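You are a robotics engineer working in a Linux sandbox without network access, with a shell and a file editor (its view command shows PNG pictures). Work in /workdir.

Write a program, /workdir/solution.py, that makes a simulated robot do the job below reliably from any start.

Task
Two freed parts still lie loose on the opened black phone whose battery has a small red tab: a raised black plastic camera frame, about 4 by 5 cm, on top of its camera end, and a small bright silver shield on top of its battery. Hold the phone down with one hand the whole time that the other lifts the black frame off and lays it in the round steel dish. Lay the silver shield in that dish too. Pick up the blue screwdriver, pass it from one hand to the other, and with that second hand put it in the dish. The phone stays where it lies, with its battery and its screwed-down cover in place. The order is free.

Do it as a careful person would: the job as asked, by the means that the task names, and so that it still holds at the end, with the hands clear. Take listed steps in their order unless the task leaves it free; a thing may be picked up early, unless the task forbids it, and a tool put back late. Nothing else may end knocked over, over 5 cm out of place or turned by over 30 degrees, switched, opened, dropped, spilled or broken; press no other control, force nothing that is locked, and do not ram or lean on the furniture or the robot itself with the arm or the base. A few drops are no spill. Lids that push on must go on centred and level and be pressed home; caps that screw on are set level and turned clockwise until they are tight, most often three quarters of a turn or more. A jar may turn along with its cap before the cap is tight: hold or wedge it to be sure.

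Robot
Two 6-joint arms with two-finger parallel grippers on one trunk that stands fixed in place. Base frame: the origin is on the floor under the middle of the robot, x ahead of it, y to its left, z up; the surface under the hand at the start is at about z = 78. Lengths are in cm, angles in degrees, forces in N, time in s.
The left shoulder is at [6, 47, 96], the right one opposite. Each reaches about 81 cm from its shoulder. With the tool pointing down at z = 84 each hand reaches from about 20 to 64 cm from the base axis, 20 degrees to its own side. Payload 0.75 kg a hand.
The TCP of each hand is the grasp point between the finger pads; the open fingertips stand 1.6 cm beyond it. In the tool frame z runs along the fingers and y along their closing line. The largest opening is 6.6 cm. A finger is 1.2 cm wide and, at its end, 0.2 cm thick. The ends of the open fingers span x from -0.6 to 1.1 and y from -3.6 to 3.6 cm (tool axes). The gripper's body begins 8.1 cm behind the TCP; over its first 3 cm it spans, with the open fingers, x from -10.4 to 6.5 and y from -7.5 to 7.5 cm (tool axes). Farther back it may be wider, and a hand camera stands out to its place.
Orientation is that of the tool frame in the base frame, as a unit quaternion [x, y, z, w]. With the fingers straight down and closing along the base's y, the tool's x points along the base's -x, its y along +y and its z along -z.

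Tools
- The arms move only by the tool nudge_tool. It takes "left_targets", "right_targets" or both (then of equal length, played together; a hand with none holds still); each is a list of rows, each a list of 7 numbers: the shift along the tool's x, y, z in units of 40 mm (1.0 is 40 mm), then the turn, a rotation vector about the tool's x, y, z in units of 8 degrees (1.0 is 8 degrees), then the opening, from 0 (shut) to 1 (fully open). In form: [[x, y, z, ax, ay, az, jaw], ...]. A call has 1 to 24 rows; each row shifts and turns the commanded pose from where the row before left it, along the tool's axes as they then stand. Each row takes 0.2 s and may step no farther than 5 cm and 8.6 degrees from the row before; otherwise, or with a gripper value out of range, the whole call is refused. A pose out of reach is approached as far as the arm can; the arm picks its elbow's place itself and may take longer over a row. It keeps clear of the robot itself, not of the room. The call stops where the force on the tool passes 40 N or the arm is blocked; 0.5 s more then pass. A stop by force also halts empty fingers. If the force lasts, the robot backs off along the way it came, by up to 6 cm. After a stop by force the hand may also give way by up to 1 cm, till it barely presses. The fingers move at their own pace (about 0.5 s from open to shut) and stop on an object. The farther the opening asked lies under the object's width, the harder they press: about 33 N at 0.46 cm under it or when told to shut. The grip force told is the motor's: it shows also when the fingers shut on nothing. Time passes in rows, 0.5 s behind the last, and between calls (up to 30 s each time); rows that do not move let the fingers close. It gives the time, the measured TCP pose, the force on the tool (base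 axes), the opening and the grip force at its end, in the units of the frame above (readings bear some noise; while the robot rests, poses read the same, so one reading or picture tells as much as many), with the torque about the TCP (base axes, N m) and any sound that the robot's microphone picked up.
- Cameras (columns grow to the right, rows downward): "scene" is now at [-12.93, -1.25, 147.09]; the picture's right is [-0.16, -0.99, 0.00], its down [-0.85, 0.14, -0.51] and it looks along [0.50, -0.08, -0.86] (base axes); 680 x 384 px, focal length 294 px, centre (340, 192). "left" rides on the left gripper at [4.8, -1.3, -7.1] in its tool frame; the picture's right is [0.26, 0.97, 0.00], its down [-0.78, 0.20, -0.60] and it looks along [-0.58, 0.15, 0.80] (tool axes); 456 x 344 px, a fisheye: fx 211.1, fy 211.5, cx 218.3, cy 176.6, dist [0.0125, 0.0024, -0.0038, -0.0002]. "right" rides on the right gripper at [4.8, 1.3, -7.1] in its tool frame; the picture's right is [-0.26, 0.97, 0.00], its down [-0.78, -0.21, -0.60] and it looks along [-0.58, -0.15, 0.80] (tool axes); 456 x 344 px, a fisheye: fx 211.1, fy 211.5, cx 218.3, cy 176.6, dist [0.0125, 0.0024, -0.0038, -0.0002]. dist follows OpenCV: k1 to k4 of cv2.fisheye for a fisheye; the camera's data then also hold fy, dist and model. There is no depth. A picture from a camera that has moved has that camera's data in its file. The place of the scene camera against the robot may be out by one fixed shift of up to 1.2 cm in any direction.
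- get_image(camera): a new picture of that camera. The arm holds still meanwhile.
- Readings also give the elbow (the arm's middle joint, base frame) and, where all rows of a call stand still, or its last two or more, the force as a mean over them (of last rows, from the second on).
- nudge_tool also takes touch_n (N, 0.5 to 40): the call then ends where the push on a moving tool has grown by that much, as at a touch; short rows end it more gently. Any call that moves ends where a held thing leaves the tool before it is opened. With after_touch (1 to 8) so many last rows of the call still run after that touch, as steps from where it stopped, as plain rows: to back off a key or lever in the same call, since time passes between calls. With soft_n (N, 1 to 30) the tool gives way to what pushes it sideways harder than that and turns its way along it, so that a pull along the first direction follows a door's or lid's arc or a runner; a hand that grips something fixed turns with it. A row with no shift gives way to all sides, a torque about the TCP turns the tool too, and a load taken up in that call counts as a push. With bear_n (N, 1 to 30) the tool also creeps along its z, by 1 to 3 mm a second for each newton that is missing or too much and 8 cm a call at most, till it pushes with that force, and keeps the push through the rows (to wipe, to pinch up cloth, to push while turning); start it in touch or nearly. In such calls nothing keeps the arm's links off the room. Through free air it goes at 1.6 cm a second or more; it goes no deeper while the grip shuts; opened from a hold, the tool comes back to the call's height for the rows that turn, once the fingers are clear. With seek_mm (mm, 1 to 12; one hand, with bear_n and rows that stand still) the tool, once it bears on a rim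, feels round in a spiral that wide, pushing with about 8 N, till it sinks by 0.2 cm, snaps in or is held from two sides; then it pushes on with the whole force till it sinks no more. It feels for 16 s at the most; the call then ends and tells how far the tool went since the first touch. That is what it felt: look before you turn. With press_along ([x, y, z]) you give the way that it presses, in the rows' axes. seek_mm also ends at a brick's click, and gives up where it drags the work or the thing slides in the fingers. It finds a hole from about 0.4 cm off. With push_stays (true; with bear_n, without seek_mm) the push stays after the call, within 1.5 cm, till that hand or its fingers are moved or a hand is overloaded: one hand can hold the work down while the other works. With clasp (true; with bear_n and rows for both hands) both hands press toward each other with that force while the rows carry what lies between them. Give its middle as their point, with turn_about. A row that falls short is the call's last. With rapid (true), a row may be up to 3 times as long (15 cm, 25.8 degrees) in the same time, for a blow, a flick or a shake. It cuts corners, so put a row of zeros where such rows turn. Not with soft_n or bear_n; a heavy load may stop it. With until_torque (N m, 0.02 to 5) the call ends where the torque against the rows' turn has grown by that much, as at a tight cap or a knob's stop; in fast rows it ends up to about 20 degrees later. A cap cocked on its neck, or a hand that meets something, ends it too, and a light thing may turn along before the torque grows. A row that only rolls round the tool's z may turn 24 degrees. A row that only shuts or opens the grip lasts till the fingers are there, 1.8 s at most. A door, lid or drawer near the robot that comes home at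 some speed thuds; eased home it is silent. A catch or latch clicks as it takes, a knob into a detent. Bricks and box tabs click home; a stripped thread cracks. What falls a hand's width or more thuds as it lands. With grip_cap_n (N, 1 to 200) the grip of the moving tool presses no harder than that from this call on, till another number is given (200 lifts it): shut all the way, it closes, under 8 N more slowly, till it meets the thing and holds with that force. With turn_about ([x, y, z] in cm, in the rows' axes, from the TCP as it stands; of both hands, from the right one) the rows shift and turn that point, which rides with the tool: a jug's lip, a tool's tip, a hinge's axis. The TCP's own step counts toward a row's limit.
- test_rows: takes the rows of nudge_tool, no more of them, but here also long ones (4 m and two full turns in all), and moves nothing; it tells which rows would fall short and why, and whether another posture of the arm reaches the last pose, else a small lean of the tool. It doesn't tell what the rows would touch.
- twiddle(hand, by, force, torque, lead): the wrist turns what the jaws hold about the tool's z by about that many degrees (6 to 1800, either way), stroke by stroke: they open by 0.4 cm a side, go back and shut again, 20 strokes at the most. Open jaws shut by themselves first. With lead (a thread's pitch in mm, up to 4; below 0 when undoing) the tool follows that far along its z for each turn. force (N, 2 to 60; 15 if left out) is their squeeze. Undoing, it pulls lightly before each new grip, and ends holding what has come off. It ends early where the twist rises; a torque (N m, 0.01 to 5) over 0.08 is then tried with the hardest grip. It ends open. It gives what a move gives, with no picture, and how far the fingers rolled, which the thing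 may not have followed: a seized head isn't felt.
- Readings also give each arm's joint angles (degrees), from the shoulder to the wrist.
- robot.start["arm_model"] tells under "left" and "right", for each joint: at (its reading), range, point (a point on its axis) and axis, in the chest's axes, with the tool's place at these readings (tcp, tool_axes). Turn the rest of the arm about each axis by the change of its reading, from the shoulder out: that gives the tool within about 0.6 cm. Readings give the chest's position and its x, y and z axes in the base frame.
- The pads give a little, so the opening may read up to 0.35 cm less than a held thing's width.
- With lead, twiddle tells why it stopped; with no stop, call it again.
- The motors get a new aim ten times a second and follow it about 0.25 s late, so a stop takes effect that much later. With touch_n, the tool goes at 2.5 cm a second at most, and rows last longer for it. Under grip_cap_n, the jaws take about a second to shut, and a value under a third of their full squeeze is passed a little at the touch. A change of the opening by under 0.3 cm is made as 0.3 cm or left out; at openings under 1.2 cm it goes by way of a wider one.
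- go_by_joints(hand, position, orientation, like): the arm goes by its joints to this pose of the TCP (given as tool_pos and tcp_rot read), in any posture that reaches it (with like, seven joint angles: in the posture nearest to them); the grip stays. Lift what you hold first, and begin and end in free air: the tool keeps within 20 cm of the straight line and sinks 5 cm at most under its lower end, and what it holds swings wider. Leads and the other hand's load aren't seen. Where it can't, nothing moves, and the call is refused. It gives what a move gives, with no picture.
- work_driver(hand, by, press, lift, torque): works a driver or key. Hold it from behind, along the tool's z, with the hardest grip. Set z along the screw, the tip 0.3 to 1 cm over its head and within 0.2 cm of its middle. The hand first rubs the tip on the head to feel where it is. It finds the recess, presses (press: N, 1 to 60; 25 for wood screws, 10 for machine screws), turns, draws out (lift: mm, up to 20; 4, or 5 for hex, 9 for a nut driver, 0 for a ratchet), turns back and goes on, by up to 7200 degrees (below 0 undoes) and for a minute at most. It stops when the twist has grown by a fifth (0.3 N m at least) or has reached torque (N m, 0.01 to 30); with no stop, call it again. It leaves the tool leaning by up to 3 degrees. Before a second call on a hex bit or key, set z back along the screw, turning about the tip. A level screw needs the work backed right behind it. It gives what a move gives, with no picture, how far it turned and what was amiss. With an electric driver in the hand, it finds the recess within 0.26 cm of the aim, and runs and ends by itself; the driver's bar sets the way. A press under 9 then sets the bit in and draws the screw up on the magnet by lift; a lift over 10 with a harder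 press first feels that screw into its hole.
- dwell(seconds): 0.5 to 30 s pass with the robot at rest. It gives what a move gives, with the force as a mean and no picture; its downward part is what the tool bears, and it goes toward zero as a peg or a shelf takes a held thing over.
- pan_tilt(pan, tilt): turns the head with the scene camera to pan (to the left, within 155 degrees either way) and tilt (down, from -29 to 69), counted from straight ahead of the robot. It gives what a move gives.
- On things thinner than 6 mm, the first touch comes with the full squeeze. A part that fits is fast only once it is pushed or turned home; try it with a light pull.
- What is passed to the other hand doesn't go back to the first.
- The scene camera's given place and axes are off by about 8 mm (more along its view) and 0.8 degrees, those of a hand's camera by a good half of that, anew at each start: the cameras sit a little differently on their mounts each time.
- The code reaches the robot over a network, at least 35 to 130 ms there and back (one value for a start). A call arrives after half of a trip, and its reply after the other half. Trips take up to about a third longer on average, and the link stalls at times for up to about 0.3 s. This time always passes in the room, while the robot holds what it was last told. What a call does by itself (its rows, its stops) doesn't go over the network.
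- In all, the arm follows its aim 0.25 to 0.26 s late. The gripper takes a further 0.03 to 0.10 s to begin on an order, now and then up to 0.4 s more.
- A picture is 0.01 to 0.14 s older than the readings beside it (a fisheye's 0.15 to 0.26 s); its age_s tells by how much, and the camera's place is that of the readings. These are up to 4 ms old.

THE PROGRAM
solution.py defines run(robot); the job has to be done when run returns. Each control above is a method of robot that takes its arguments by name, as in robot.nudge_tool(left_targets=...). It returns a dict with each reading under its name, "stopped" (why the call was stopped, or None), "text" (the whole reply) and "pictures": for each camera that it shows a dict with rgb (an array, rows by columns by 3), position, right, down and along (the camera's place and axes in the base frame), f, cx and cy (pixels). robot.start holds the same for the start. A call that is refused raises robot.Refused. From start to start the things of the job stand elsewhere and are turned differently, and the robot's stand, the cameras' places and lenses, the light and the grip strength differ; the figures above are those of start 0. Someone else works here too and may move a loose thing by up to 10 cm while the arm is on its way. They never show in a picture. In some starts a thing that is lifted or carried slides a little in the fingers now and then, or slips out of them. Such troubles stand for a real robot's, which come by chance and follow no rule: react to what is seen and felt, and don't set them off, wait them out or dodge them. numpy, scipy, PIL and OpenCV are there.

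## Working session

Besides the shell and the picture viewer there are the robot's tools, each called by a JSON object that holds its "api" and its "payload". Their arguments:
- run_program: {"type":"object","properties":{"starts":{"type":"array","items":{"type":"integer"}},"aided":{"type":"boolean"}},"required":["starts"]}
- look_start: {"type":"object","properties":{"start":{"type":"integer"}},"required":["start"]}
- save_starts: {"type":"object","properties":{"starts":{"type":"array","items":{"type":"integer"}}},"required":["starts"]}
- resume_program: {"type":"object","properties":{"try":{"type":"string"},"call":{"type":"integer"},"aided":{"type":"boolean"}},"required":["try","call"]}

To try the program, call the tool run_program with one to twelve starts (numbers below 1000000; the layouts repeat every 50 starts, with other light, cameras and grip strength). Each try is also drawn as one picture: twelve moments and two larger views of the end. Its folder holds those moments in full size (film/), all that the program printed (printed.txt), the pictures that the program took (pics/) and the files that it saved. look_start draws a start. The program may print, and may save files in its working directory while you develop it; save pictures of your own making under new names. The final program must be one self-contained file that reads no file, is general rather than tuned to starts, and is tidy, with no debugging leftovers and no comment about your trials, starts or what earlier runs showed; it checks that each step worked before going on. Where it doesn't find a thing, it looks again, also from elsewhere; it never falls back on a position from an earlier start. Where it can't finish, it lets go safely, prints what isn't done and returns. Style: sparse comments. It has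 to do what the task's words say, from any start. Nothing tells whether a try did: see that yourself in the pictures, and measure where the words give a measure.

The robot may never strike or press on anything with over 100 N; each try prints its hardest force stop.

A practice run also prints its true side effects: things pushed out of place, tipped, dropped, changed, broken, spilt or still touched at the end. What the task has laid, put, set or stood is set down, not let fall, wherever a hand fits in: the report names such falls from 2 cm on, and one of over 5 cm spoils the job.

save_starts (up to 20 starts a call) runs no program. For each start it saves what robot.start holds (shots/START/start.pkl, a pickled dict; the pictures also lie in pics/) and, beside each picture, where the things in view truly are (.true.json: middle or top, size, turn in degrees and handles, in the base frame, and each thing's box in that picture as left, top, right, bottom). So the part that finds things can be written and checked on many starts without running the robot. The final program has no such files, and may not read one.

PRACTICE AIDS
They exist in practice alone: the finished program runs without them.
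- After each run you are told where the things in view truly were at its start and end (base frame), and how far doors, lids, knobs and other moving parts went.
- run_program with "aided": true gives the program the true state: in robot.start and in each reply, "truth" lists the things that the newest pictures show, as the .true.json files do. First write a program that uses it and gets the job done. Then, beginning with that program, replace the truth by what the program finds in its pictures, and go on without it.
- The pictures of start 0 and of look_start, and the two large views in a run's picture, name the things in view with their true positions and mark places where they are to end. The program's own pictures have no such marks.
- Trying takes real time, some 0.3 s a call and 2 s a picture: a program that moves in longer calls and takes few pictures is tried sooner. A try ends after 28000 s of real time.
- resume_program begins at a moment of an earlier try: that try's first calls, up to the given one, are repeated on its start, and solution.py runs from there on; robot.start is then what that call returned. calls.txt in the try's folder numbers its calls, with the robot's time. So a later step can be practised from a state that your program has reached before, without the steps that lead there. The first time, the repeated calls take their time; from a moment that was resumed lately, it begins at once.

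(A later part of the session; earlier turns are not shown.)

```bash
cd /workdir && cat src/35_bench.py dev/debug.py
```

```text
# ---------------------------------------------------------------- the bench

BASE_PLATE = (18.2, 83.5)
Grasp = collections.namedtuple('Grasp', 'x yaw pitch width opening way_out')


class Bench:
    """Where things lie, and the poses that follow from it for the hands."""

    def __init__(self):
        self.phone = self.dish = None
        self.frame, self.shield, self.driver = self.things = Frame(), Shield(), Driver()

    def in_dish(self, place):
        return across(place - self.dish) < FLOOR_RADIUS

    def move_dish(self, dish):
        for thing in self.things:
            if thing.pose is not None and self.in_dish(thing.pose[:3, 3]):
                thing.lies(shifted(thing.pose, dish - self.dish))
        self.dish = dish

    def level(self, points, ignored):
        """Height of whatever lies under a cluster of points."""
        if self.in_dish(points.reshape(-1, 3).mean(0)):
            height = dish_inside(across(points - self.dish) - 0.1)
        else:
            height = np.where(outside(apply(inv(self.phone), points), *PHONE_SHAPE) < 0, PHONE_TOP, TABLE)
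        for thing in self.things:
            if thing is not ignored and thing.pose is not None:
                over = outside(apply(inv(thing.pose), points * FLAT + UP * thing.pose[2, 3]), *thing.shape) < 0
                height = np.maximum(height, over * (thing.pose[2, 3] + thing.thickness / 2))
        return height

    def resting(self, thing, guess):
        """The pose in which a thing comes to rest there, tilted if it lies across an edge."""
        flat = pose(guess[:3, 3] * FLAT, turn('z', heading(guess[:3, 0])))
        needed = self.level(apply(flat, thing.body), thing) - thing.body[:, 2]
        z, *slopes = linprog([1, 0, 0], -np.c_[np.ones_like(needed), thing.body[:, :2]], -needed,
                             bounds=[(0, None), (-0.4, 0.4), (-0.4, 0.4)]).x
        return flat @ pose(UP * z, turn('yx', *np.degrees(np.arctan(slopes)) * [-1, 1]))

    def room(self, hand, points, other_hand=None):
        """Distance of a hand from the dish, the robot's base plate and the other hand, and of its body from the bench."""
        placed = apply(hand, points)
        room = min(dish_clearance(placed, self.dish), np.maximum(*(placed[:, ::2] - BASE_PLATE).T).min(),
                   placed[points[:, 2] < -5, 2].min() - PHONE_TOP)
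        if other_hand is not None:
            room = min(room, other_hand.query(placed[::2], distance_upper_bound=5)[0].min() - 0.8)
        return room

    # ------------------------------------------------------------ recognising things

    def backdrop(self, thing, view, points):
        """The colours to expect without the thing, and where it can be told from them."""
        phone = draw_phone(apply(inv(self.phone), view.on_level(points, PHONE_TOP)), norm(points[0, 1] - points[0, 0]))
        at_rim, at_floor = (across(view.on_level(points, z) - self.dish) for z in (RIM_LEVEL, FLOOR_LEVEL))
        usable = (((at_rim > RIM_RADIUS + 0.3) & (at_floor > FLOOR_RADIUS + 0.2))
                  | ((at_rim < RIM_RADIUS - 0.3) & (at_floor < FLOOR_RADIUS + 0.5)))
        if thing is self.shield and self.frame.pose is not None:
            on_frame = apply(inv(self.frame.pose), view.on_level(points, self.frame.pose[2, 3]))
            usable &= outside(on_frame, *self.frame.window) > 0.3
        return np.dstack([phone] * 3), usable

    def track(self, view, thing, guess, reach):
        """Find a thing close to a guessed pose."""
        backdrop = functools.partial(self.backdrop, thing)
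        for reach, yaws in ((reach, range(-12, 13, 4)), (0.4, range(-3, 4))):
            level = self.resting(thing, guess)[2, 3]
            guess = self.resting(thing, pose(view.on_level(guess[:3, 3], level), guess[:3, :3]))
            guess, score = thing.match(view, guess, reach, yaws, 0.07, backdrop)
        say('track', thing.name, guess[:3, 3], round(heading(guess[:3, 0])), 'up', guess[2, :2], 'score', round(score, 2), verdict(self, thing, guess))  # DEBUG
        if score > thing.least_score:
            thing.lies(self.resting(thing, guess))
        return score > thing.least_score

    def search(self, view, thing, spot, reach):
        """Find a thing that lies any way round."""
        guess, score = thing.match(view, pose(spot * FLAT + UP * PHONE_TOP), reach, range(0, 360, 10), 0.15,
                                   functools.partial(self.backdrop, thing))
        say('search', thing.name, guess[:3, 3], 'score', round(score, 2))  # DEBUG
        return self.track(view, thing, guess, 0.7)

    # ------------------------------------------------------------ planning

    def viewpoint(self, arm, spot):
        """A pose from which the hand's camera sees a spot well, or None."""
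        outward = spot - arm.shoulder
        yaw, pitch, short, height = combinations(np.arange(-90, 91, 15), np.arange(0, 46, 5), (-1, 2, 5), (7, 10))
        places = spot * FLAT - short[:, None] * unit(outward * FLAT) + (TABLE + height)[:, None] * UP
        hands = pose(places, hand_axes(heading(outward) + yaw, pitch))
        cost = arm.effort(hands) + pitch / 30 + np.abs(yaw) / 300 + np.abs(short) / 6 + height / 5
        other = arm.partner.space()
        return next((hands[i] for i in best_first(cost) if self.room(hands[i], hand_points(MAX_OPENING), other) > 1.5), None)

    def pinch(self, thing, grasp):
        """The hand's pose for a grasp, and how far the fingertips then reach down the thing's sides."""
        spot = apply(thing.pose, (grasp.x, 0, 0))
        facing = heading(thing.pose[:3, 0]) + grasp.yaw
        swept = box((-0.3, 0.3), np.outer((-0.5, 0.5), (grasp.width, grasp.opening + 0.6)).ravel(), [0])
        level = self.level(spot + swept @ turn('z', facing).T, thing).max()
        slant = abs(turn('z', facing)[:, 1] @ thing.pose[:3, 2]) * grasp.width / 2
        return (tips_on(spot * FLAT + UP * level, hand_axes(facing, grasp.pitch)),
                spot[2] + thing.thickness / 2 - slant - level)

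    def grasps(self, arm, thing, grips):
        """The ways to pinch a thing where it lies, with their costs, the handiest first."""
        options = []
        for (x, yaw, width, cost), flip, pitch in itertools.product(grips, (0, 180), range(-30, 46, 5)):
            for play in (1.8, 1.2, 0.7):
                grasp = Grasp(x, yaw + flip, pitch, width, min(width + play, MAX_OPENING), UP)
                hand, bite = self.pinch(thing, grasp)
                shallow = np.clip(1 - bite / thing.thickness, 0, 2)
                options.append((cost + abs(pitch) / 40 + (1.8 - grasp.opening + width) + 3 * shallow, grasp, hand))
        costs, grasps, hands = zip(*options)
        costs = costs + arm.effort(np.array(hands))
        other = arm.partner.space()
        given = set()
        for i in best_first(costs):
            grasp, hand = grasps[i], hands[i]
            lifted = apply(inv(hand) @ thing.pose, thing.body)
            for way_out in (UP, unit(UP + 0.7 * unit((hand[:3, 3] - self.dish) * FLAT))):
                way = [shifted(hand, way_out * distance) for distance in (0, 2, 4, 6)]
                if grasp[:3] in given or np.isinf(arm.effort(way[-1])):
                    break
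                room = min(self.room(step, hand_points(grasp.opening), other) for step in way)
                if room > 0.4 and all(dish_clearance(apply(step, lifted), self.dish) > 0.2 for step in way[1:]):
                    given.add(grasp[:3])
                    yield costs[i] + max(0, 1.8 - room), grasp._replace(way_out=way_out), hand

    def holding(self, arm):
        """The cost and pose for pressing shut fingers on the phone's lower end, out of the other hand's way."""
        y, yaw, pitch, roll = combinations((-2.3, 2.3), np.arange(-90, 91, 30), np.arange(0, 46, 5), np.arange(-40, 41, 10))
        hands = self.phone @ tips_on(np.c_[0 * y - 6.3, y, 0 * y], hand_axes(yaw, pitch, roll))
        costs = arm.effort(hands) + arm.effort(raised(hands, 6)) + np.where(hands[:, 2, 2] < -0.6, 1 + hands[:, 2, 2], np.inf)
        points = hand_points(0)[::5]
        usable = [i for i in best_first(costs) if self.room(hands[i], points) > 1.3
                  and self.level(hands[i, :3, 3] + plane_grid(0.8, 0.8, 0.8), None).max() < PHONE_TOP + 0.05]
        best = (np.inf, None)
        for cost, grasp, hand in itertools.islice(self.grasps(arm.partner, self.frame, self.frame.grips), 30):
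            if cost > best[0]:
                break
            taken = KDTree(np.concatenate([apply(raised(hand, z), hand_points(grasp.opening)[::2]) for z in (0, 3, 6)]))
            for i in usable:
                if cost + costs[i] < best[0]:
                    apart = min(taken.query(apply(hands[i], points), distance_upper_bound=4)[0].min(), 4)
                    total = cost + costs[i] + (4 - apart) ** 2 / 2
                    if apart > 2 and total < best[0]:
                        best = (total, hands[i])
        return best

    def picking(self, arm, thing, grips, onward):
        """The cost and grasp that are best together with onward(held, width), the cost of what follows."""
        options = [(cost + onward(inv(hand) @ thing.pose, grasp.width), grasp)
                   for cost, grasp, hand in itertools.islice(self.grasps(arm, thing, grips), 10)]
        return min(options, key=lambda option: option[0], default=(np.inf, None))

    def laying(self, arm, thing, held, opening):
        """The cost and the hand's pose for setting a held thing down in the dish."""
        spots = (plane_grid(3, 2, 0.5) * [1, 1.5, 1]).reshape(-1, 1, 3)
        options = []
        for axes in hand_axes(0, *combinations(np.arange(0, 56, 5), np.arange(-30, 31, 15))):
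            load, hand = ((points - held[:3, 3]) @ axes.T for points in (apply(held, thing.body), hand_points(opening)))
            load, hand = load + spots, hand[hand[:, 2] < 5] + spots
            height = np.maximum((dish_inside(across(load) + 0.1) - load[..., 2]).max(1),
                                (dish_outline(across(hand)) - hand[..., 2]).max(1))
            middles = spots[:, 0] + height[:, None] * UP
            options.append(pose(middles - axes @ held[:3, 3], axes)[height < min(height.min() + 1.5, RIM_LEVEL - 0.3)])
        facings = pose(self.dish * FLAT, turn('z', heading(self.dish - arm.shoulder) + np.arange(-60, 61, 10)))
        hands = (facings[:, None] @ np.concatenate(options)).reshape(-1, 4, 4)
        middles = apply(hands, held[:3, 3])
        fall = middles[:, 2] - FLOOR_LEVEL - thing.thickness / 2
        cost = arm.effort(hands) + arm.effort(raised(hands, 6)) / 2 + fall + 5 * np.maximum(fall - 1.5, 0) + 0.05 * across(middles - self.dish)
        best = best_first(cost)[:1500]
        if not len(best):
            return np.inf, None
        lowest = np.r_[apply(held, thing.body), box((-0.5, 0.5), (-opening / 2 - 0.5, opening / 2 + 0.5), [0])]
        points = lowest @ hands[best, :3, :3].transpose(0, 2, 1) + hands[best, None, :3, 3]
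        level = self.level(points, thing)
        crowded = level > dish_inside(across(points - self.dish)) + 0.02
        cost = cost[best] + 2 * crowded.mean(1) + crowded[:, -4:].any(1)
        i = cost.argmin()
        return cost[i], raised(hands[best[i]], max(0, (level - points[..., 2])[i].max()))

    def free_spot(self):
        """Bare wood beside the phone."""
        return self.phone[:3, 3] * FLAT + (-3, -11, TABLE)

    def taking(self, taker):
        """Grips near the screwdriver's butt, in its frame, with the cost of laying it down from them."""
        grips = [pose((x, 0, 0), hand_axes(0, pitch)) @ pose(UP * 0.9) for x in (-3, -2) for pitch in (25, 35, 45, 55)]
        return [(self.laying(taker, self.driver, inv(grip), 1.6)[0], grip) for grip in grips]

    def meeting(self, giver, held, takings):
        """The cost, the screwdriver's pose and the taker's grip on it for the handover."""
        taker = giver.partner
        taken = KDTree(apply(inv(held), hand_points(2.5)))
        x, y, yaw, tilt, roll = combinations((0, 4), (-3, 0, 3), np.arange(-60, 61, 15), np.arange(-30, 31, 15), np.arange(-90, 91, 15))
        drivers = pose(self.free_spot() + np.c_[x, y, 0 * x + 9], turn('ZYX', yaw, tilt, roll))
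        givers = drivers @ inv(held)
        giving = giver.effort(givers) + giver.effort(backed(givers, 5)) / 2 + np.abs(tilt) / 100
        best = (np.inf, None, None)
        for (laying, grip), angle in itertools.product(takings, (60, 75, 90, 105)):
            grip = pose(axes=turn('x', angle * giver.side)) @ grip
            apart = taken.query(apply(grip, hand_points(4)), distance_upper_bound=3)[0].min()
            if apart < 1.6 or laying > best[0]:
                continue
            takers = drivers @ grip
            cost = (laying + max(0, 3 - apart) + giving + taker.effort(takers) + taker.effort(backed(takers, 7)) / 2
                    + 2 * (1 + takers[:, 2, 2]))
            for i in best_first(cost)[:20]:
                if cost[i] < best[0] and min(self.room(hand, hand_points(4)) for hand in (givers[i], takers[i], backed(takers[i], 7), backed(givers[i], 5))) > 2:
                    best = (cost[i], drivers[i], grip)
        return best


import pickle
np.set_printoptions(precision=2, suppress=True, linewidth=250)
LOGF = []
KEPT = []
def say(*a):
    LOGF.append(' '.join(str(x) for x in a))
def keep(tag, view, arm=None):
    KEPT.append(dict(truth=dict(SPY.truth), tag=tag, picture=view.picture, camera=view.camera, line=len(LOGF), **({} if arm is None else dict(reading=arm.reading, pose=arm.pose, mount=arm.mount, opening=arm.opening))))
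    say('pic', len(KEPT) - 1, tag)
def angles(h):
    e=Rotation.from_matrix(h[:3,:3]).as_euler('ZXY',degrees=True); return np.array([e[0],(180-e[2]+180)%360-180,e[1]]).round().astype(int)
def verdict(bench, thing, guess):
    t = SPY.truth.get({'black frame': 'camera frame', 'silver shield': 'shield can'}.get(thing.name, thing.name))
    ref = SPY.truth.get('steel parts dish' if bench.in_dish(guess[:3, 3]) else 'opened phone')
    if not t or not ref: return ''
    mine = apply(guess, (1.45 * (thing is bench.driver), 0, 0)) - FLAT * (bench.dish if bench.in_dish(guess[:3, 3]) else bench.phone[:3, 3])
    return 'ERR %s yaw %d (tilt %s)' % (mine - (t['centre'] - FLAT * ref['centre']), (heading(guess[:3, 0]) - t['yaw'] - 90 * (-1 if thing is bench.driver else 1) + 90) % 360 - 90, t['tilt'])
class Spy:
    def __init__(s, robot): s.r = robot; s.n = 0; s.truth = {}; s.up(robot.start)
    def up(s, r):
        for t in r.get('truth') or []: s.truth[t['name']] = t
    def __getattr__(s, k):
        f = getattr(s.r, k)
        if k in ('start', 'Refused'): return f
        def g(**a):
            r = f(**a); s.n += 1; s.up(r); s.last = r
            ex = [l for l in r['text'].split('\n') if not l.startswith(('left_', 'right_', 'time', 'chest', 'head pan', 'taken', 'left joints', 'right joints', 'truth'))]
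            if ex: say('   [call %d]' % s.n, k, ' / '.join(ex)[:300])
            return r
        return g
_run = run
def run(robot):
    global SPY
    SPY = Spy(robot)
    global say
    def say(*a): LOGF.append('%3d ' % SPY.n + ' '.join(str(x) for x in a))
    try:
        _run(SPY)
    finally:
        open('log.txt', 'w').write('\n'.join(LOGF) + '\n')
        pickle.dump(KEPT, open('kept.pkl', 'wb'))
```

```bash
cd /workdir && cat src/10_fingers.py src/22_dish.py src/24_things.py; cat dev/show.py dev/zoom.py
```

```text
# ---------------------------------------------------------------- the hand

# One finger, shut, in the tool's frame: its outline at the tip, and two convex parts.
FINGER_EDGES = [((1.48, 1.79, -2.0), (0.75, 0.24, 1.6), 14),
                ((0.75, 0.0, 1.6), (-0.2, 0.0, 1.62), 4),
                ((-0.2, 0.0, 1.62), (-2.27, 0.57, -4.0), 14)]
FINGER_PARTS = [[(0.75, 0, 1.6), (-0.2, 0, 1.6), (0.75, 0.25, 1.6), (-0.2, 0.25, 1.6),
                 (1.9, 0.4, -3.9), (1.9, 2.6, -3.9), (-2.8, 0.7, -5.3), (-2.8, 2.0, -5.3)],
                [(1.9, 0.4, -3.7), (1.9, 2.6, -3.7), (2.7, 0.4, -4.4), (2.7, 2.6, -4.4),
                 (2.7, 0.4, -5.5), (2.7, 2.6, -5.5), (2.0, 0.6, -7.5), (2.0, 2.6, -7.5),
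                 (-2.8, 0.7, -5.3), (-2.8, 0.7, -7.5)]]
# Rail, bracket, camera and motor, as spans along the tool's x, y and z.
HAND_BOXES = [((-2.4, 2.4), (-7.5, 7.5), (-11.1, -8.1)), ((-10.6, -2.5), (-2.2, 2.2), (-14, -9.5)),
              ((3.3, 6.5), (-2.9, 2.9), (-10, -7)), ((-3, 3), (-3, 3), (-22, -11))]


def filled(corners, count):
    """Points on all lines between the corners of a convex body."""
    corners = np.asarray(corners, float)
    a, b = np.triu_indices(len(corners), 1)
    share = np.linspace(0, 1, count)[:, None, None]
    return np.unique((corners[a] * share + corners[b] * (1 - share)).reshape(-1, 3).round(2), axis=0)


def box(*spans):
    return np.array(list(itertools.product(*spans)), float)


def finger_points(points, opening, side):
    return (np.asarray(points, float) + [0, opening / 2, 0]) * [1, side, 1] - TIP


def hand_parts(opening):
    return [*(finger_points(part, opening, side) for side in (1, -1) for part in FINGER_PARTS),
            *(box(*spans) - TIP for spans in HAND_BOXES)]


@functools.cache
def hand_points(opening):
    return np.concatenate([filled(part, 10) for part in hand_parts(opening)])


def hide(view, corners, margin=3):
    """Take a convex body out of the free part of a view."""
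    points = filled(corners[ConvexHull(corners).vertices], 6)
    points = points[apply(inv(view.camera), points)[:, 2] > 0.3]
    if len(points):
        outline = cv2.convexHull(view.project(points).astype(np.int32))
        cv2.fillConvexPoly(view.free, outline, 0)
        cv2.polylines(view.free, [outline], True, 0, 2 * margin + 1)


def finger_outline(view, mount, opening):
    pixels, normals = [], []
    for side, (start, end, count) in itertools.product((1, -1), FINGER_EDGES):
        share = np.linspace(0, 1, count + 2)[1:-1, None]
        a, b = (view.project(finger_points(start + s * np.subtract(end, start), opening, side), mount)
                for s in (share, share + 0.01))
        pixels.append(a)
        normals.append(unit(b - a) @ [[0, side], [-side, 0]])
    return np.concatenate(pixels), np.concatenate(normals)


def fit_mount(view, mount, opening):
    """The camera's true pose on the hand, from the outline of the open fingers, and the fit's quality."""
    red = blur(view.rgb[..., 0], 0.7)
    fits = []
    for start in itertools.product((0, -0.6, 0.6), repeat=2):
        guess = shifted(mount, (*start, 0))

        def moved(x):
            return pose(guess[:3, 3] + x[:3], small_move(x)[:3, :3] @ guess[:3, :3])

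        x, quality = fit_outline(red, view.free, lambda x: finger_outline(view, moved(x), opening),
                                 np.array([1, 1, 1, 0.4, 0.4, 0.4]), (22, 10, 4), 0.06)
        fits.append((quality * (gap(moved(x), mount)[0] < 1.8), moved(x)))
        if fits[-1][0] > 0.9:
            break
    return max(fits, key=lambda fit: fit[0])[::-1]


# ---------------------------------------------------------------- the dish

RIM_RADIUS, RIM_LEVEL = 7.2, TABLE + 4.3
FLOOR_RADIUS, FLOOR_LEVEL = 5.7, TABLE + 0.2


def steel(rgb):
    """1 where the colour is a light grey, 0 on wood and on dark things."""
    return ramp(contrast(rgb, 0, 2), 0.19, 0.06) * ramp(rgb[..., 2], 0.15, 0.3)


def search_dish(view, guess, reach):
    """The middle of the dish's rim near a guess, and the quality of the match."""
    cell = 0.25
    middle = np.array([*guess[:2], RIM_LEVEL])
    template = blur(norm(plane_grid(9, 9, cell), axis=-1) < RIM_RADIUS, 1.5)
    colour, seen = view.sample(middle + plane_grid(9 + reach, 9 + reach, cell))
    _, value, _, (i, j) = cv2.minMaxLoc(correlate(blur(steel(colour), 1), seen, template))
    return middle + (i * cell - reach, j * cell - reach, 0), value


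def align_dish(view, dish):
    """The camera's pose, moved so that the rim fits the picture, and the fit's quality."""
    def moved(x):
        return pose(dish) @ small_move([*x, 0]) @ pose(-dish) @ view.camera

    def outline(x):
        angles = np.linspace(0, 2 * np.pi, 90, endpoint=False)
        a, b = (view.project(dish + RIM_RADIUS * np.stack([np.cos(t), np.sin(t), 0 * t], 1), moved(x))
                for t in (angles, angles + 0.01))
        return a, unit(b - a) @ [[0, -1], [1, 0]]

    image = blur(steel(view.rgb), 1)
    x, quality = fit_outline(image, view.free, outline, np.array([3, 3, 1, 1, 1]), (14, 7, 4), 0.15)
    return moved(x), quality


def dish_inside(radius):
    """Height of the dish's floor and of its wall, which is thought to go on above the rim."""
    return FLOOR_LEVEL + np.maximum(radius - FLOOR_RADIUS, 0) * (RIM_LEVEL - FLOOR_LEVEL) / (RIM_RADIUS - FLOOR_RADIUS)


def dish_outline(radius, margin=0.45):
    """The height that a hand has to keep at a distance from the dish's middle."""
    return np.where(radius < RIM_RADIUS + margin, np.minimum(dish_inside(radius + margin), RIM_LEVEL + margin), PHONE_TOP + margin)


def dish_clearance(points, dish):
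    wall = np.array([RIM_RADIUS - FLOOR_RADIUS, RIM_LEVEL - FLOOR_LEVEL])
    section = np.stack([across(points - dish) - FLOOR_RADIUS, points[:, 2] - FLOOR_LEVEL], 1)
    along = np.clip(section @ wall / (wall @ wall), 0, 1)
    return norm(section - along[:, None] * wall, axis=1).min()


# ---------------------------------------------------------------- the loose things

def blueness(colour):
    return ramp(contrast(colour, 2, 1), 0.03, 0.13) * ramp(contrast(colour, 0, 1), -0.2, -0.1)


def darkness(colour):
    return ramp(colour.mean(-1), 0.46, 0.27) * ramp(contrast(colour, 0, 2), 0.2, 0.12) * (1 - blueness(colour))


def silveriness(colour):
    return np.maximum(colour[..., 2] - 1.5 * np.maximum(colour[..., 0] - colour[..., 2], 0), 0.3)


def standing_out(image, seen, cell):
    """1 just inside a bright patch's edge and -1 just outside it."""
    near, wide = (blur(image * seen, s / cell) / (blur(seen, s / cell) + 1e-4) for s in (0.06, 0.3))
    return np.tanh((near - wide) / 0.015)


class Thing:
    """Something that goes into the dish. Its frame lies in its middle, with x along its length.

    It is found by laying its weights over the evidence in a picture from above.
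    Its grips are rows of: place along x, turn of the hand, width there, and a cost.
    """

    def __init__(self):
        self.pose = self.guess = None
        self.laid = False

    def lies(self, where):
        self.pose, self.guess = where, where[:3, 3]

    def body(self):
        _, _, half_x, half_y, radius = self.shape
        x, y = half_x - 0.2 * radius, half_y - 0.2 * radius
        return filled(box((-x, x), (-y, y), (-self.thickness / 2, self.thickness / 2)), 5)

    def match(self, view, guess, reach, yaws, cell, backdrop):
        """The best pose near a guess and its score. backdrop(view, points) tells what else is there."""
        half, reach = cell * np.ceil(np.array([norm(self.body, axis=1).max() + 0.7, reach]) / cell)
        points = apply(guess, plane_grid(half + reach, half + reach, cell))
        colour, seen = view.sample(points)
        expected, usable = backdrop(view, points)
        seen = (seen * usable).astype(np.float32)
        evidence = (np.dstack(self.evidence(colour, seen, expected, cell)) * seen[..., None]).astype(np.float32)
        best = (guess, -np.inf)
        for yaw in yaws:
            weights = np.dstack(self.weights(plane_grid(half, half, cell) @ turn('z', yaw), cell))
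            score = cv2.matchTemplate(evidence, weights.astype(np.float32), cv2.TM_CCORR) * cell ** 2
            _, value, _, (i, j) = cv2.minMaxLoc(score)
            if value > best[1]:
                best = (guess @ pose((i * cell - reach, j * cell - reach, 0), turn('z', yaw)), value)
        return best


class Frame(Thing):
    name, shape, thickness, squeeze, least_score = 'black frame', FRAME_SHAPE, 0.4, 8, 0.9
    grips = [(0, 0, 4.0, 0), (-1, 0, 4.0, 0.4), (1, 0, 4.0, 0.4), (0, 90, 5.7, 1)]
    window, bar = (-0.37, 0, 1.02, 1.68, 0), (1.52, -1.3, 0.86, 0.2, 0)

    def evidence(self, colour, seen, expected, cell):
        dark, model = (blur(darkness(image), 0.08 / cell) for image in (colour, expected))
        return np.maximum(dark - model, 0), np.maximum(model - dark, 0), 1 - np.maximum(dark, model)

    def weights(self, points, cell):
        edge = outside(points, *self.shape)
        bar = within(outside(points, *self.bar), cell)
        solid = within(edge, cell) - within(outside(points, *self.window), cell)
        return 1.5 * solid - 0.5 * within(edge - 0.7, cell), 2 * bar, bar - solid


class Shield(Thing):
    name, shape, thickness, squeeze, least_score = 'silver shield', SHIELD_SHAPE, 0.1, 5, 1.6
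    grips = [(0, 0, 1.8, 0), (-0.7, 0, 1.8, 0.4), (0.7, 0, 1.8, 0.4), (0, 90, 3.6, 1)]

    def evidence(self, colour, seen, expected, cell):
        silver = silveriness(colour)
        return standing_out(silver, seen, cell), ramp(silver, 0.45, 0.32)

    def weights(self, points, cell):
        edge = outside(points, *self.shape[:4], 0.6)
        return 2 * within(edge, cell) - within(edge + 0.3, cell) - within(edge - 0.25, cell), -within(edge, cell)


class Driver(Thing):
    name, shape, thickness, squeeze, least_score = 'blue screwdriver', (0, 0, 4.15, 0.5, 0.5), 1.0, 20, 2.5
    giving_grips, grips = [(2.35, 0, 0.95, 0)], [(-2, 0, 1.0, 0), (-1, 0, 1.0, 0), (0.3, 0, 1.0, 0)]
    # The handle's radius along its length, the light ring on it, and the end of the shaft.
    profile = np.array([(-4.15, 0.3), (-3.9, 0.52), (0.3, 0.49), (1.05, 0.41), (2, 0.48), (2.9, 0.47), (4.15, 0.22)]).T
    ring, tip = -3.05, 7.05
    body = np.r_[box(np.linspace(-4.1, 3, 6), (-0.3, 0.3), (-0.5, 0.5)), box((5, 6, tip), [0], [0])]

    def evidence(self, colour, seen, expected, cell):
        return blueness(colour), standing_out(silveriness(colour), seen, cell)

    def weights(self, points, cell):
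        x, y = points[..., 0], np.abs(points[..., 1])
        edge = np.maximum(y - np.interp(x, *self.profile), np.abs(x) - self.shape[2])
        handle = within(edge, cell) * (1 - within(np.abs(x - self.ring) - 0.08, cell))
        shaft = within(np.maximum(self.shape[2] - x, x - self.tip), cell)
        return 2 * handle - within(edge - 0.6, cell), shaft * (2 * within(y - 0.12, cell) - within(y - 0.24, cell))

    def align(self, view, guess, leeway):
        """Its pose in the air, fitted to the handle's silhouette, and the share of that which agrees."""
        rows, columns = np.indices(view.free.shape)[:, ::2, ::2]
        rays = view.rays(np.dstack([columns, rows]))

        def off_axis(driver):
            eye, sight = apply(inv(driver), view.camera[:3, 3]), rays @ driver[:3, :3]
            depth = -(sight[..., 1:] @ eye[1:]) / ((sight[..., 1:] ** 2).sum(-1) + 1e-9)
            x = np.clip(eye[0] + depth * sight[..., 0], -3.65, 3.95)
            return norm(np.cross(x[..., None] * [1, 0, 0] - eye, sight), axis=-1) - np.interp(x, *self.profile)

        def moved(x):
            return guess @ small_move([*x[:3], 0, *x[3:]])

        usable = (view.free * (1 - darkness(view.rgb)))[::2, ::2] * (off_axis(guess) < 3 * leeway[0] + 1)
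        blue = blueness(view.rgb)[::2, ::2] * usable
        x = np.zeros(5)
        for sigma in (10, 4, 1):
            def misfit(x):
                error = blur(within(off_axis(moved(x)), 0.15) * usable - blue, sigma)[::sigma, ::sigma]
                return np.r_[error.ravel() * sigma, x / leeway]

            x = least_squares(misfit, x, jac=functools.partial(slopes, misfit, leeway / 30), max_nfev=8).x
        drawn = (off_axis(moved(x)) < 0) * usable
        return moved(x), np.minimum(drawn, blue).sum() / max(np.maximum(drawn, blue * (off_axis(moved(x)) < 1)).sum(), 50)


def slopes(function, steps, x):
    here = function(x)
    return np.array([(function(x + step) - here) / step.sum() for step in np.diag(steps)]).T


import sys,pickle,cv2,numpy as np
sys.path.append('/workdir'); from mont import mont
run=sys.argv[1];K=pickle.load(open(f'/workdir/runs/{run}/kept.pkl','rb'));cols=int(sys.argv[2]);sc=float(sys.argv[3])
ims=[]
for i in (map(int,sys.argv[4:]) if sys.argv[4:] else range(len(K))):
    im=K[i]['picture']['rgb'][...,::-1].copy();cv2.putText(im,f"{i} {K[i]['tag']}",(3,14),0,.5,(0,255,0),1);ims.append(im)
mont(ims,'/workdir/v/a.png',cols,sc)
import sys,pickle,cv2,numpy as np
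sys.path.append('/workdir'); from mont import mont
run=sys.argv[1];K=pickle.load(open(f'/workdir/runs/{run}/kept.pkl','rb'));cols=int(sys.argv[2]);sc=float(sys.argv[3]);x0,y0,x1,y1=map(int,sys.argv[4].split(','))
ims=[]
for i in map(int,sys.argv[5:]):
    im=K[i]['picture']['rgb'][y0:y1,x0:x1,::-1].astype(np.float32)/255
    im=(im**0.6*255).astype(np.uint8);im=cv2.resize(im,None,fx=sc,fy=sc,interpolation=cv2.INTER_CUBIC);cv2.putText(im,f"{i}",(3,14),0,.5,(0,255,0),1);ims.append(im)
mont(ims,'/workdir/v/a.png',cols,1)
```

```bash
cd /workdir && ls runs/023_start6; wc -l runs/023_start6/log.txt; grep -n "TROUBLE\|grasp \|meeting\| lay \|driver from" runs/023_start6/log.txt | cut -c1-220 | head -70
```

```text
calls.txt
film
film.png
kept.pkl
log.txt
pics
printed.txt
solution.py
627 runs/023_start6/log.txt
33: 23 grasp left black frame 1.7 Grasp(x=0, yaw=0, pitch=15, width=4.0, opening=5.8, way_out=array([0., 0., 1.]))
57: 42 lay 1.3 [-38  35   0] [-1.18  0.93 79.3 ] [-38.26  64.58  48.86   0.    31.56  -0.  ]
62: 45 lay 1.3 [-38  35   0] [-1.18  0.93 79.3 ] [-38.34  64.54  48.93   0.    31.53  -0.  ]
87: 64 grasp left silver shield 2.9 Grasp(x=0, yaw=0, pitch=0, width=1.8, opening=3.6, way_out=array([0., 0., 1.]))
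109: 81 TROUBLE the silver shield slipped out of the left hand
117: 86 grasp left silver shield 3.1 Grasp(x=0, yaw=0, pitch=0, width=1.8, opening=3.6, way_out=array([0., 0., 1.]))
141:105 TROUBLE the silver shield slipped out of the left hand
149:110 grasp left silver shield 2.9 Grasp(x=0, yaw=180, pitch=0, width=1.8, opening=3.6, way_out=array([0., 0., 1.]))
172:128 lay 3.2 [-48  40 -15] [-2.24 -1.99 79.59] [-34.58  66.34  48.5  -38.85  33.43  35.18]
174:129 TROUBLE the silver shield slipped out of the left hand
182:134 grasp left silver shield inf None
217:151 grasp right silver shield inf None
218:151 TROUBLE neither hand can take the silver shield where it lies
227:157 grasp left silver shield inf None
238:162 grasp right silver shield 10.7 Grasp(x=0, yaw=90, pitch=45, width=3.6, opening=5.4, way_out=array([0., 0., 1.]))
244:165 TROUBLE the silver shield is no longer where it was
259:174 grasp left silver shield inf None
270:179 grasp right silver shield 10.7 Grasp(x=0, yaw=90, pitch=45, width=3.6, opening=5.4, way_out=array([0., 0., 1.]))
276:182 TROUBLE the silver shield is no longer where it was
291:191 grasp left silver shield inf None
302:196 grasp right silver shield 10.8 Grasp(x=0, yaw=90, pitch=45, width=3.6, opening=5.4, way_out=array([0., 0., 1.]))
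308:199 TROUBLE the silver shield is no longer where it was
337:214 grasp left silver shield inf None
352:222 grasp right silver shield inf None
353:222 TROUBLE neither hand can take the silver shield where it lies
362:228 grasp left silver shield inf None
373:233 grasp right silver shield 10.8 Grasp(x=0, yaw=90, pitch=45, width=3.6, opening=5.4, way_out=array([0., 0., 1.]))
379:236 TROUBLE the silver shield is no longer where it was
394:245 grasp left silver shield inf None
405:250 grasp right silver shield 10.7 Grasp(x=0, yaw=90, pitch=45, width=3.6, opening=5.4, way_out=array([0., 0., 1.]))
411:253 TROUBLE the silver shield is no longer where it was
426:262 grasp left silver shield inf None
437:267 grasp right silver shield 10.8 Grasp(x=0, yaw=90, pitch=45, width=3.6, opening=5.4, way_out=array([0., 0., 1.]))
443:270 TROUBLE the silver shield is no longer where it was
458:279 grasp left silver shield inf None
469:284 grasp right silver shield 10.8 Grasp(x=0, yaw=90, pitch=45, width=3.6, opening=5.4, way_out=array([0., 0., 1.]))
475:287 TROUBLE the silver shield is no longer where it was
484:294 grasp right blue screwdriver 4.4 Grasp(x=2.35, yaw=0, pitch=10, width=0.95, opening=2.75, way_out=array([0., 0., 1.]))
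508:313 meeting [41.92  1.7  87.  ] [-41 -39  49] [ 16   1 -26] [-2.48 -0.74 -0.  ] [ 0.57 -0.82 -0.  ]
513:318 driver from left moved [ 0.34 -0.79 -0.48] [-0.   -1.92  0.26] quality 0.84 in hand [-2.34  0.46  8.6 ] ERR [ 3.32 -0.23 -2.89] yaw 218 (tilt 63)
516:321 driver from left moved [ 0.19 -0.02  0.07] [ 0.   -0.43 -0.28] quality 0.87 in hand [-2.48 -0.18  4.79] ERR [ 3.59 -0.31 -2.96] yaw 217 (tilt 63)
519:324 driver from left moved [ 0.07  0.02 -0.09] [ 0.   -0.21 -0.09] quality 0.87 in hand [-2.28  0.14  2.84] ERR [ 3.64 -0.23 -3.02] yaw 217 (tilt 63)
522:327 driver from left moved [ 0.1   0.04 -0.02] [ 0.   -0.27 -0.22] quality 0.81 in hand [-2.53  0.2   0.78] ERR [ 3.74 -0.21 -3.06] yaw 216 (tilt 63)
528:333 lay 3.5 [ -8  20 -15] [-1.7  -1.27 80.12] [-40.97  63.84  45.11  -1.64  46.27 -34.38]
534:338 driver from left moved [ 0.02  0.05 -0.08] [-0.   -0.21 -0.14] quality 0.33 in hand [-2.51  0.25  0.78] ERR [ 4.7  -0.75 -2.08] yaw 221 (tilt 75)
535:338 TROUBLE the left hand does not see the screwdriver
536:339 lay 3.2 [ -8  20 -15] [-1.69 -1.28 80.12] [-40.49  63.11  46.55  -1.65  45.57 -34.37]
542:344 driver from left moved [ 0.04  0.07 -0.01] [ 0.   -0.13 -0.16] quality 0.36 in hand [-2.57  0.17  0.76] ERR [ 4.66 -0.84 -2.09] yaw 223 (tilt 75)
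543:344 TROUBLE the left hand does not see the screwdriver
544:345 lay 3.3 [ -8  20 -15] [-1.69 -1.28 80.12] [-40.46  63.08  46.6   -1.65  45.54 -34.37]
550:350 driver from left moved [ 0.03  0.05 -0.  ] [ 0.   -0.1  -0.14] quality 0.34 in hand [-2.56  0.16  0.77] ERR [ 4.68 -0.81 -2.03] yaw 223 (tilt 76)
551:350 TROUBLE the left hand does not see the screwdriver
552:351 lay 3.3 [ -8  20 -15] [-1.69 -1.28 80.12] [-40.45  63.11  46.55  -1.65  45.57 -34.37]
558:356 driver from left moved [0.04 0.06 0.  ] [-0.   -0.12 -0.15] quality 0.41 in hand [-2.57  0.16  0.77] ERR [ 4.72 -0.85 -2.06] yaw 223 (tilt 76)
559:356 TROUBLE the left hand does not see the screwdriver
560:357 lay 3.4 [ -8  20 -15] [-1.69 -1.28 80.12] [-40.45  63.11  46.54  -1.65  45.57 -34.37]
566:362 driver from left moved [ 0.04  0.06 -0.02] [-0.   -0.18 -0.18] quality 0.38 in hand [-2.57  0.2   0.78] ERR [ 4.7  -0.77 -2.1 ] yaw 224 (tilt 76)
567:362 TROUBLE the left hand does not see the screwdriver
568:363 lay 3.3 [ -8  20 -15] [-1.69 -1.28 80.12] [-40.45  63.1   46.56  -1.65  45.56 -34.37]
574:368 driver from left moved [ 0.05  0.07 -0.02] [ 0.   -0.19 -0.2 ] quality 0.38 in hand [-2.6   0.19  0.76] ERR [ 4.69 -0.77 -2.  ] yaw 224 (tilt 76)
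575:368 TROUBLE the left hand does not see the screwdriver
576:369 lay 3.2 [ -8  20 -15] [-1.69 -1.28 80.12] [-40.47  63.07  46.63  -1.65  45.53 -34.37]
582:374 driver from left moved [ 0.04  0.06 -0.08] [ 0.   -0.29 -0.21] quality 0.36 in hand [-2.57  0.24  0.75] ERR [ 4.7  -0.77 -2.09] yaw 223 (tilt 76)
583:374 TROUBLE the left hand does not see the screwdriver
584:375 lay 3.3 [ -8  20 -15] [-1.69 -1.28 80.12] [-40.46  63.08  46.61  -1.65  45.54 -34.37]
590:380 driver from left moved [ 0.04  0.07 -0.07] [ 0.   -0.25 -0.19] quality 0.36 in hand [-2.57  0.24  0.77] ERR [ 4.72 -0.77 -2.09] yaw 225 (tilt 76)
591:380 TROUBLE the left hand does not see the screwdriver
592:381 lay 3.3 [ -8  20 -15] [-1.69 -1.28 80.12] [-40.46  63.05  46.67  -1.65  45.51 -34.37]
598:386 driver from left moved [ 0.02  0.02 -0.09] [ 0.   -0.23 -0.17] quality 0.33 in hand [-2.52  0.29  0.8 ] ERR [ 4.63 -0.73 -2.23] yaw 226 (tilt 76)
599:386 TROUBLE the left hand does not see the screwdriver
```

```bash
cd /workdir && sed -n 80,182p runs/023_start6/log.txt | cut -c1-200; sed -n 527,535p runs/023_start6/log.txt | cut -c1-200
```

```text
 61 jaw left 6.6 6.6
 62 move left to [41.25 10.01 85.  ] off [-0.02 -0.22 -0.02] 0.2 F [-13.89  14.96  -1.37] w 6.6 effort 0.0
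 64 pic 13 left
 64 phone quality 0.96
 64 fix left shift [-0.11  0.23  0.41] [-0.19 -0.54 -0.49] slip [-0.19  0.17 -0.06] at [0.21 0.29 6.7 ] phone [40.92  9.7 ]
 64 search silver shield [39.51  9.68 78.7 ] score 3.12
 64 track silver shield [39.5   9.69 78.75] 0 up [0. 0.] score 3.71 ERR [ 0.08 -0.11 -0.05] yaw 1 (tilt 0)
 64 grasp left silver shield 2.9 Grasp(x=0, yaw=0, pitch=0, width=1.8, opening=3.6, way_out=array([0., 0., 1.]))
 65 move left to [39.5   9.69 84.7 ] off [ 0.09 -0.13 -0.22] 0.3 F [ 15.72 -16.7   -2.03] w 3.63 effort 0.04
 67 pic 14 left
 67 phone quality 0.95
 67 fix left shift [ 0.04 -0.13 -0.02] [-0.97  0.12 -0.13] slip [-0.15  0.04 -0.07] at [-1.32 -0.27  5.77] phone [40.92  9.7 ]
 67 track silver shield [39.5   9.69 78.75] 0 up [0. 0.] score 3.66 ERR [ 0.08 -0.11 -0.05] yaw 1 (tilt 0)
 68 move left to [39.5   9.69 81.2 ] off [ 0.24 -0.04  0.33] 0.6 F [ 3.13 -4.02  5.27] w 3.63 effort 0.04
 70 pic 15 left
 70 phone quality 0.95
 70 fix left shift [-0.02  0.01  0.01] [-0.02  0.05  0.08] slip [-0.17  0.05 -0.07] at [-1.22 -0.    2.8 ] phone [40.92  9.7 ]
 70 track silver shield [39.5   9.69 78.75] 1 up [0. 0.] score 3.46 ERR [ 0.08 -0.11 -0.05] yaw 2 (tilt 0)
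 71 move left to [39.5   9.69 80.  ] off [ 0.09  0.03 -0.04] 0.4 F [ 2.41 -1.3   3.95] w 3.63 effort 0.04
 73 pic 16 left
 73 phone quality 0.95
 73 fix left shift [-0.01  0.04  0.03] [ 0.07 -0.14  0.03] slip [-0.18  0.09 -0.04] at [-1.37  0.07  1.26] phone [40.92  9.7 ]
 73 track silver shield [39.43  9.69 78.75] 0 up [0. 0.] score 3.32 ERR [ 0.01 -0.11 -0.05] yaw 1 (tilt 0)
 74 move left to [39.43  9.69 79.8 ] off [0.05 0.09 0.05] 0.1 F [-12.49  14.36   1.27] w 3.04 effort 0.04
 75 move left to [39.43  9.69 78.75] off [-0.04 -0.03 -0.11] 0.2 F [-6.82  8.29  2.78] w 3.04 effort 0.04
 76 press left [-0.03 -0.03 -0.08] F [-10.7  11.8   7.2]
 78 pic 17 left
 80 jaw left 0 1.78
 81    [call 81] nudge_tool stopped in row 7 (left hand): the held thing left the tool; the commanded pose is now the measured one
 81 TROUBLE the silver shield slipped out of the left hand
 83 jaw left 6.6 6.6
 84 move left to [39.98  8.97 85.  ] off [-0.04  0.2   0.08] 0.3 F [-12.75  14.65  -1.66] w 6.6 effort 0.0
 86 pic 18 left
 86 phone quality 0.9
 86 fix left shift [-0.04  0.57 -0.03] [ 0.49 -0.64  0.17] slip [-0.22  0.66 -0.07] at [-1.02  0.02  6.36] phone [40.92  9.7 ]
 86 search silver shield [39.46 10.31 78.7 ] score 3.18
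 86 track silver shield [39.45 10.25 78.75] 2 up [0. 0.] score 4.0 ERR [ 0.03 -0.05 -0.05] yaw -1 (tilt 0)
 86 grasp left silver shield 3.1 Grasp(x=0, yaw=0, pitch=0, width=1.8, opening=3.6, way_out=array([0., 0., 1.]))
 87 move left to [39.45 10.25 84.7 ] off [0.03 0.09 0.02] 0.6 F [ 12.92 -14.64  -2.57] w 3.76 effort 0.04
 89 pic 19 left
 89 phone quality 0.9
 89 fix left shift [ 0.02 -0.16  0.01] [-1.16  0.28 -0.15] slip [-0.2   0.5  -0.06] at [-1.43  0.49  6.03] phone [40.92  9.7 ]
 89 track silver shield [39.45 10.25 78.75] 3 up [0. 0.] score 4.08 ERR [ 0.03 -0.05 -0.05] yaw 0 (tilt 0)
 90 move left to [39.45 10.25 81.2 ] off [0.13 0.12 0.33] 0.6 F [ 2.97 -4.35  5.87] w 3.76 effort 0.04
 92 pic 20 left
 92 phone quality 0.9
 92 fix left shift [-0.    0.1   0.04] [ 0.48 -0.03  0.01] slip [-0.2   0.6  -0.03] at [-1.36  0.8   2.83] phone [40.92  9.7 ]
 92 track silver shield [39.45 10.25 78.75] 4 up [0. 0.] score 3.81 ERR [ 0.03 -0.05 -0.05] yaw 1 (tilt 0)
 93 move left to [39.45 10.25 80.  ] off [0.11 0.27 0.18] 0.4 F [-11.69  13.98   2.59] w 3.76 effort 0.04
 94 move left to [39.45 10.25 80.  ] off [0.11 0.11 0.19] 0.3 F [-12.53  14.77   1.19] w 3.76 effort 0.04
 96 pic 21 left
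 96 phone quality 0.89
 96 fix left shift [-0.01 -0.   -0.01] [-0.46 -0.06 -0.02] slip [-0.21  0.6  -0.04] at [-1.36  0.63  1.49] phone [40.92  9.7 ]
 96 track silver shield [39.45 10.25 78.75] 3 up [0. 0.] score 3.64 ERR [ 0.03 -0.05 -0.05] yaw 0 (tilt 0)
 97 move left to [39.45 10.25 79.8 ] off [-0.06  0.16 -0.09] 0.3 F [ 4.81 -5.45  3.87] w 3.17 effort 0.04
 98 move left to [39.45 10.25 78.75] off [0.02 0.03 0.13] 0.2 F [-11.45  13.35   3.66] w 3.17 effort 0.04
 99 press left [ 0.03 -0.04 -0.04] F [-11.5  12.2   4.1]
100 press left [ 0.04 -0.05 -0.06] F [-13.2  12.5   8.4]
102 pic 22 left
104 jaw left 0 1.75
105    [call 105] nudge_tool stopped in row 7 (left hand): the held thing left the tool; the commanded pose is now the measured one
105 TROUBLE the silver shield slipped out of the left hand
107 jaw left 6.6 6.6
108 move left to [40.34  9.43 85.  ] off [ 0.01 -0.3   0.11] 0.3 F [-13.54  15.89  -0.91] w 6.6 effort 0.0
110 pic 23 left
110 phone quality 0.13
110 phone quality 0.13
110 search silver shield [39.51 10.31 78.7 ] score 3.25
110 track silver shield [39.5  10.32 78.75] 175 up [0. 0.] score 3.77 ERR [ 0.08 -0.48 -0.05] yaw 180 (tilt 0)
110 grasp left silver shield 2.9 Grasp(x=0, yaw=180, pitch=0, width=1.8, opening=3.6, way_out=array([0., 0., 1.]))
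111 move left to [39.5  10.32 84.7 ] off [ 0.03 -0.15  0.09] 0.2 F [ 15.05 -16.8   -2.25] w 3.6 effort 0.03
113 pic 24 left
113 phone quality 0.87
113 fix left shift [-0.09  0.54 -0.  ] [ 0.96 -0.12  0.15] slip [-0.3   1.14 -0.04] at [-1.49  1.03  6.1 ] phone [40.92  9.7 ]
113 track silver shield [39.47 10.81 78.75] 174 up [0. 0.] score 3.54 ERR [ 0.05  0.02 -0.05] yaw 179 (tilt 0)
114 move left to [39.47 10.81 81.2 ] off [ 0.14 -0.13  0.28] 0.6 F [ 3.88 -3.33  5.12] w 3.6 effort 0.03
116 pic 25 left
116 phone quality 0.86
116 fix left shift [-0.01 -0.01  0.02] [-0.19 -0.09 -0.05] slip [-0.31  1.13 -0.02] at [-1.38  0.96  2.71] phone [40.92  9.7 ]
116 track silver shield [39.47 10.74 78.75] 176 up [0. 0.] score 3.24 ERR [ 0.04 -0.05 -0.05] yaw 181 (tilt 0)
117 move left to [39.47 10.74 80.  ] off [ 0.07 -0.15  0.3 ] 0.5 F [ 3.31 -4.08  5.12] w 3.6 effort 0.03
119 pic 26 left
119 phone quality 0.86
119 fix left shift [ 0.01  0.   -0.02] [0.   0.13 0.13] slip [-0.3   1.14 -0.04] at [-1.39  0.93  1.54] phone [40.92  9.7 ]
119 track silver shield [39.47 10.81 78.75] 174 up [0. 0.] score 3.22 ERR [ 0.05  0.02 -0.05] yaw 179 (tilt 0)
120 move left to [39.47 10.81 79.8 ] off [ 0.09 -0.08  0.04] 0.2 F [ 2.48 -3.36  4.98] w 3.0 effort 0.03
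121 move left to [39.47 10.81 78.75] off [ 0.11 -0.11  0.09] 0.3 F [ 3.65 -4.25  4.82] w 3.0 effort 0.03
122 press left [ 0.08 -0.03 -0.08] F [ 1.  -2.6  8.6]
123 press left [ 0.09 -0.02 -0.09] F [ 0.2  1.  10.5]
125 pic 27 left
127 jaw left 0 1.75
128 move left to [39.62 11.02 84.62] off [-0.07  0.02 -0.09] 0.1 F [-2.64  1.98 -8.29] w 1.75 effort 0.03
128 lay 3.2 [-48  40 -15] [-2.24 -1.99 79.59] [-34.58  66.34  48.5  -38.85  33.43  35.18]
129    [call 129] nudge_tool stopped in row 14 (left hand): the held thing left the tool; the commanded pose is now the measured one
129 TROUBLE the silver shield slipped out of the left hand
131 jaw left 6.6 6.6
132 move left to [55.66  3.83 85.  ] off [ 0.02  0.14 -0.16] 0.1 F [ 21.29 -17.57  -4.02] w 6.6 effort 0.09
134 pic 28 left
134 dish quality 0.86 0.92 dz -0.36 [ 0.24 -0.06 -0.17]
134 fix left slip [-0.3   1.14 -0.41] dish [59.11  5.84 82.3 ]
134 search silver shield [56.72  3.72 78.7 ] score 1.79
134 track silver shield [56.98  3.55 78.25] 152 up [0. 0.] score 1.73 ERR [ 0.87  0.02 -0.25] yaw 204 (tilt 180)
134 grasp left silver shield inf None
333 move right to [ 28. -30. 100.] off [-0.12  0.04  0.32] 0.7 F [11.77  7.19  3.03] w 3.0 effort 0.02
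333 lay 3.5 [ -8  20 -15] [-1.7  -1.27 80.12] [-40.97  63.84  45.11  -1.64  46.27 -34.38]
334 move left to [54.43  4.15 85.58] off [-0.4   0.09 -0.41] 0.9 F [-18.65  16.05  -0.71] w 0.69 effort 1.39
336 pic 76 left
336 dish quality 0.98 1.0 dz 0.0 [ 0.22 -0.05 -0.06]
336 fix left slip [-0.31  1.41 -0.41] dish [58.87  5.87 82.3 ]
338 pic 77 left
338 driver from left moved [ 0.02  0.05 -0.08] [-0.   -0.21 -0.14] quality 0.33 in hand [-2.51  0.25  0.78] ERR [ 4.7  -0.75 -2.08] yaw 221 (tilt 75)
338 TROUBLE the left hand does not see the screwdriver
```

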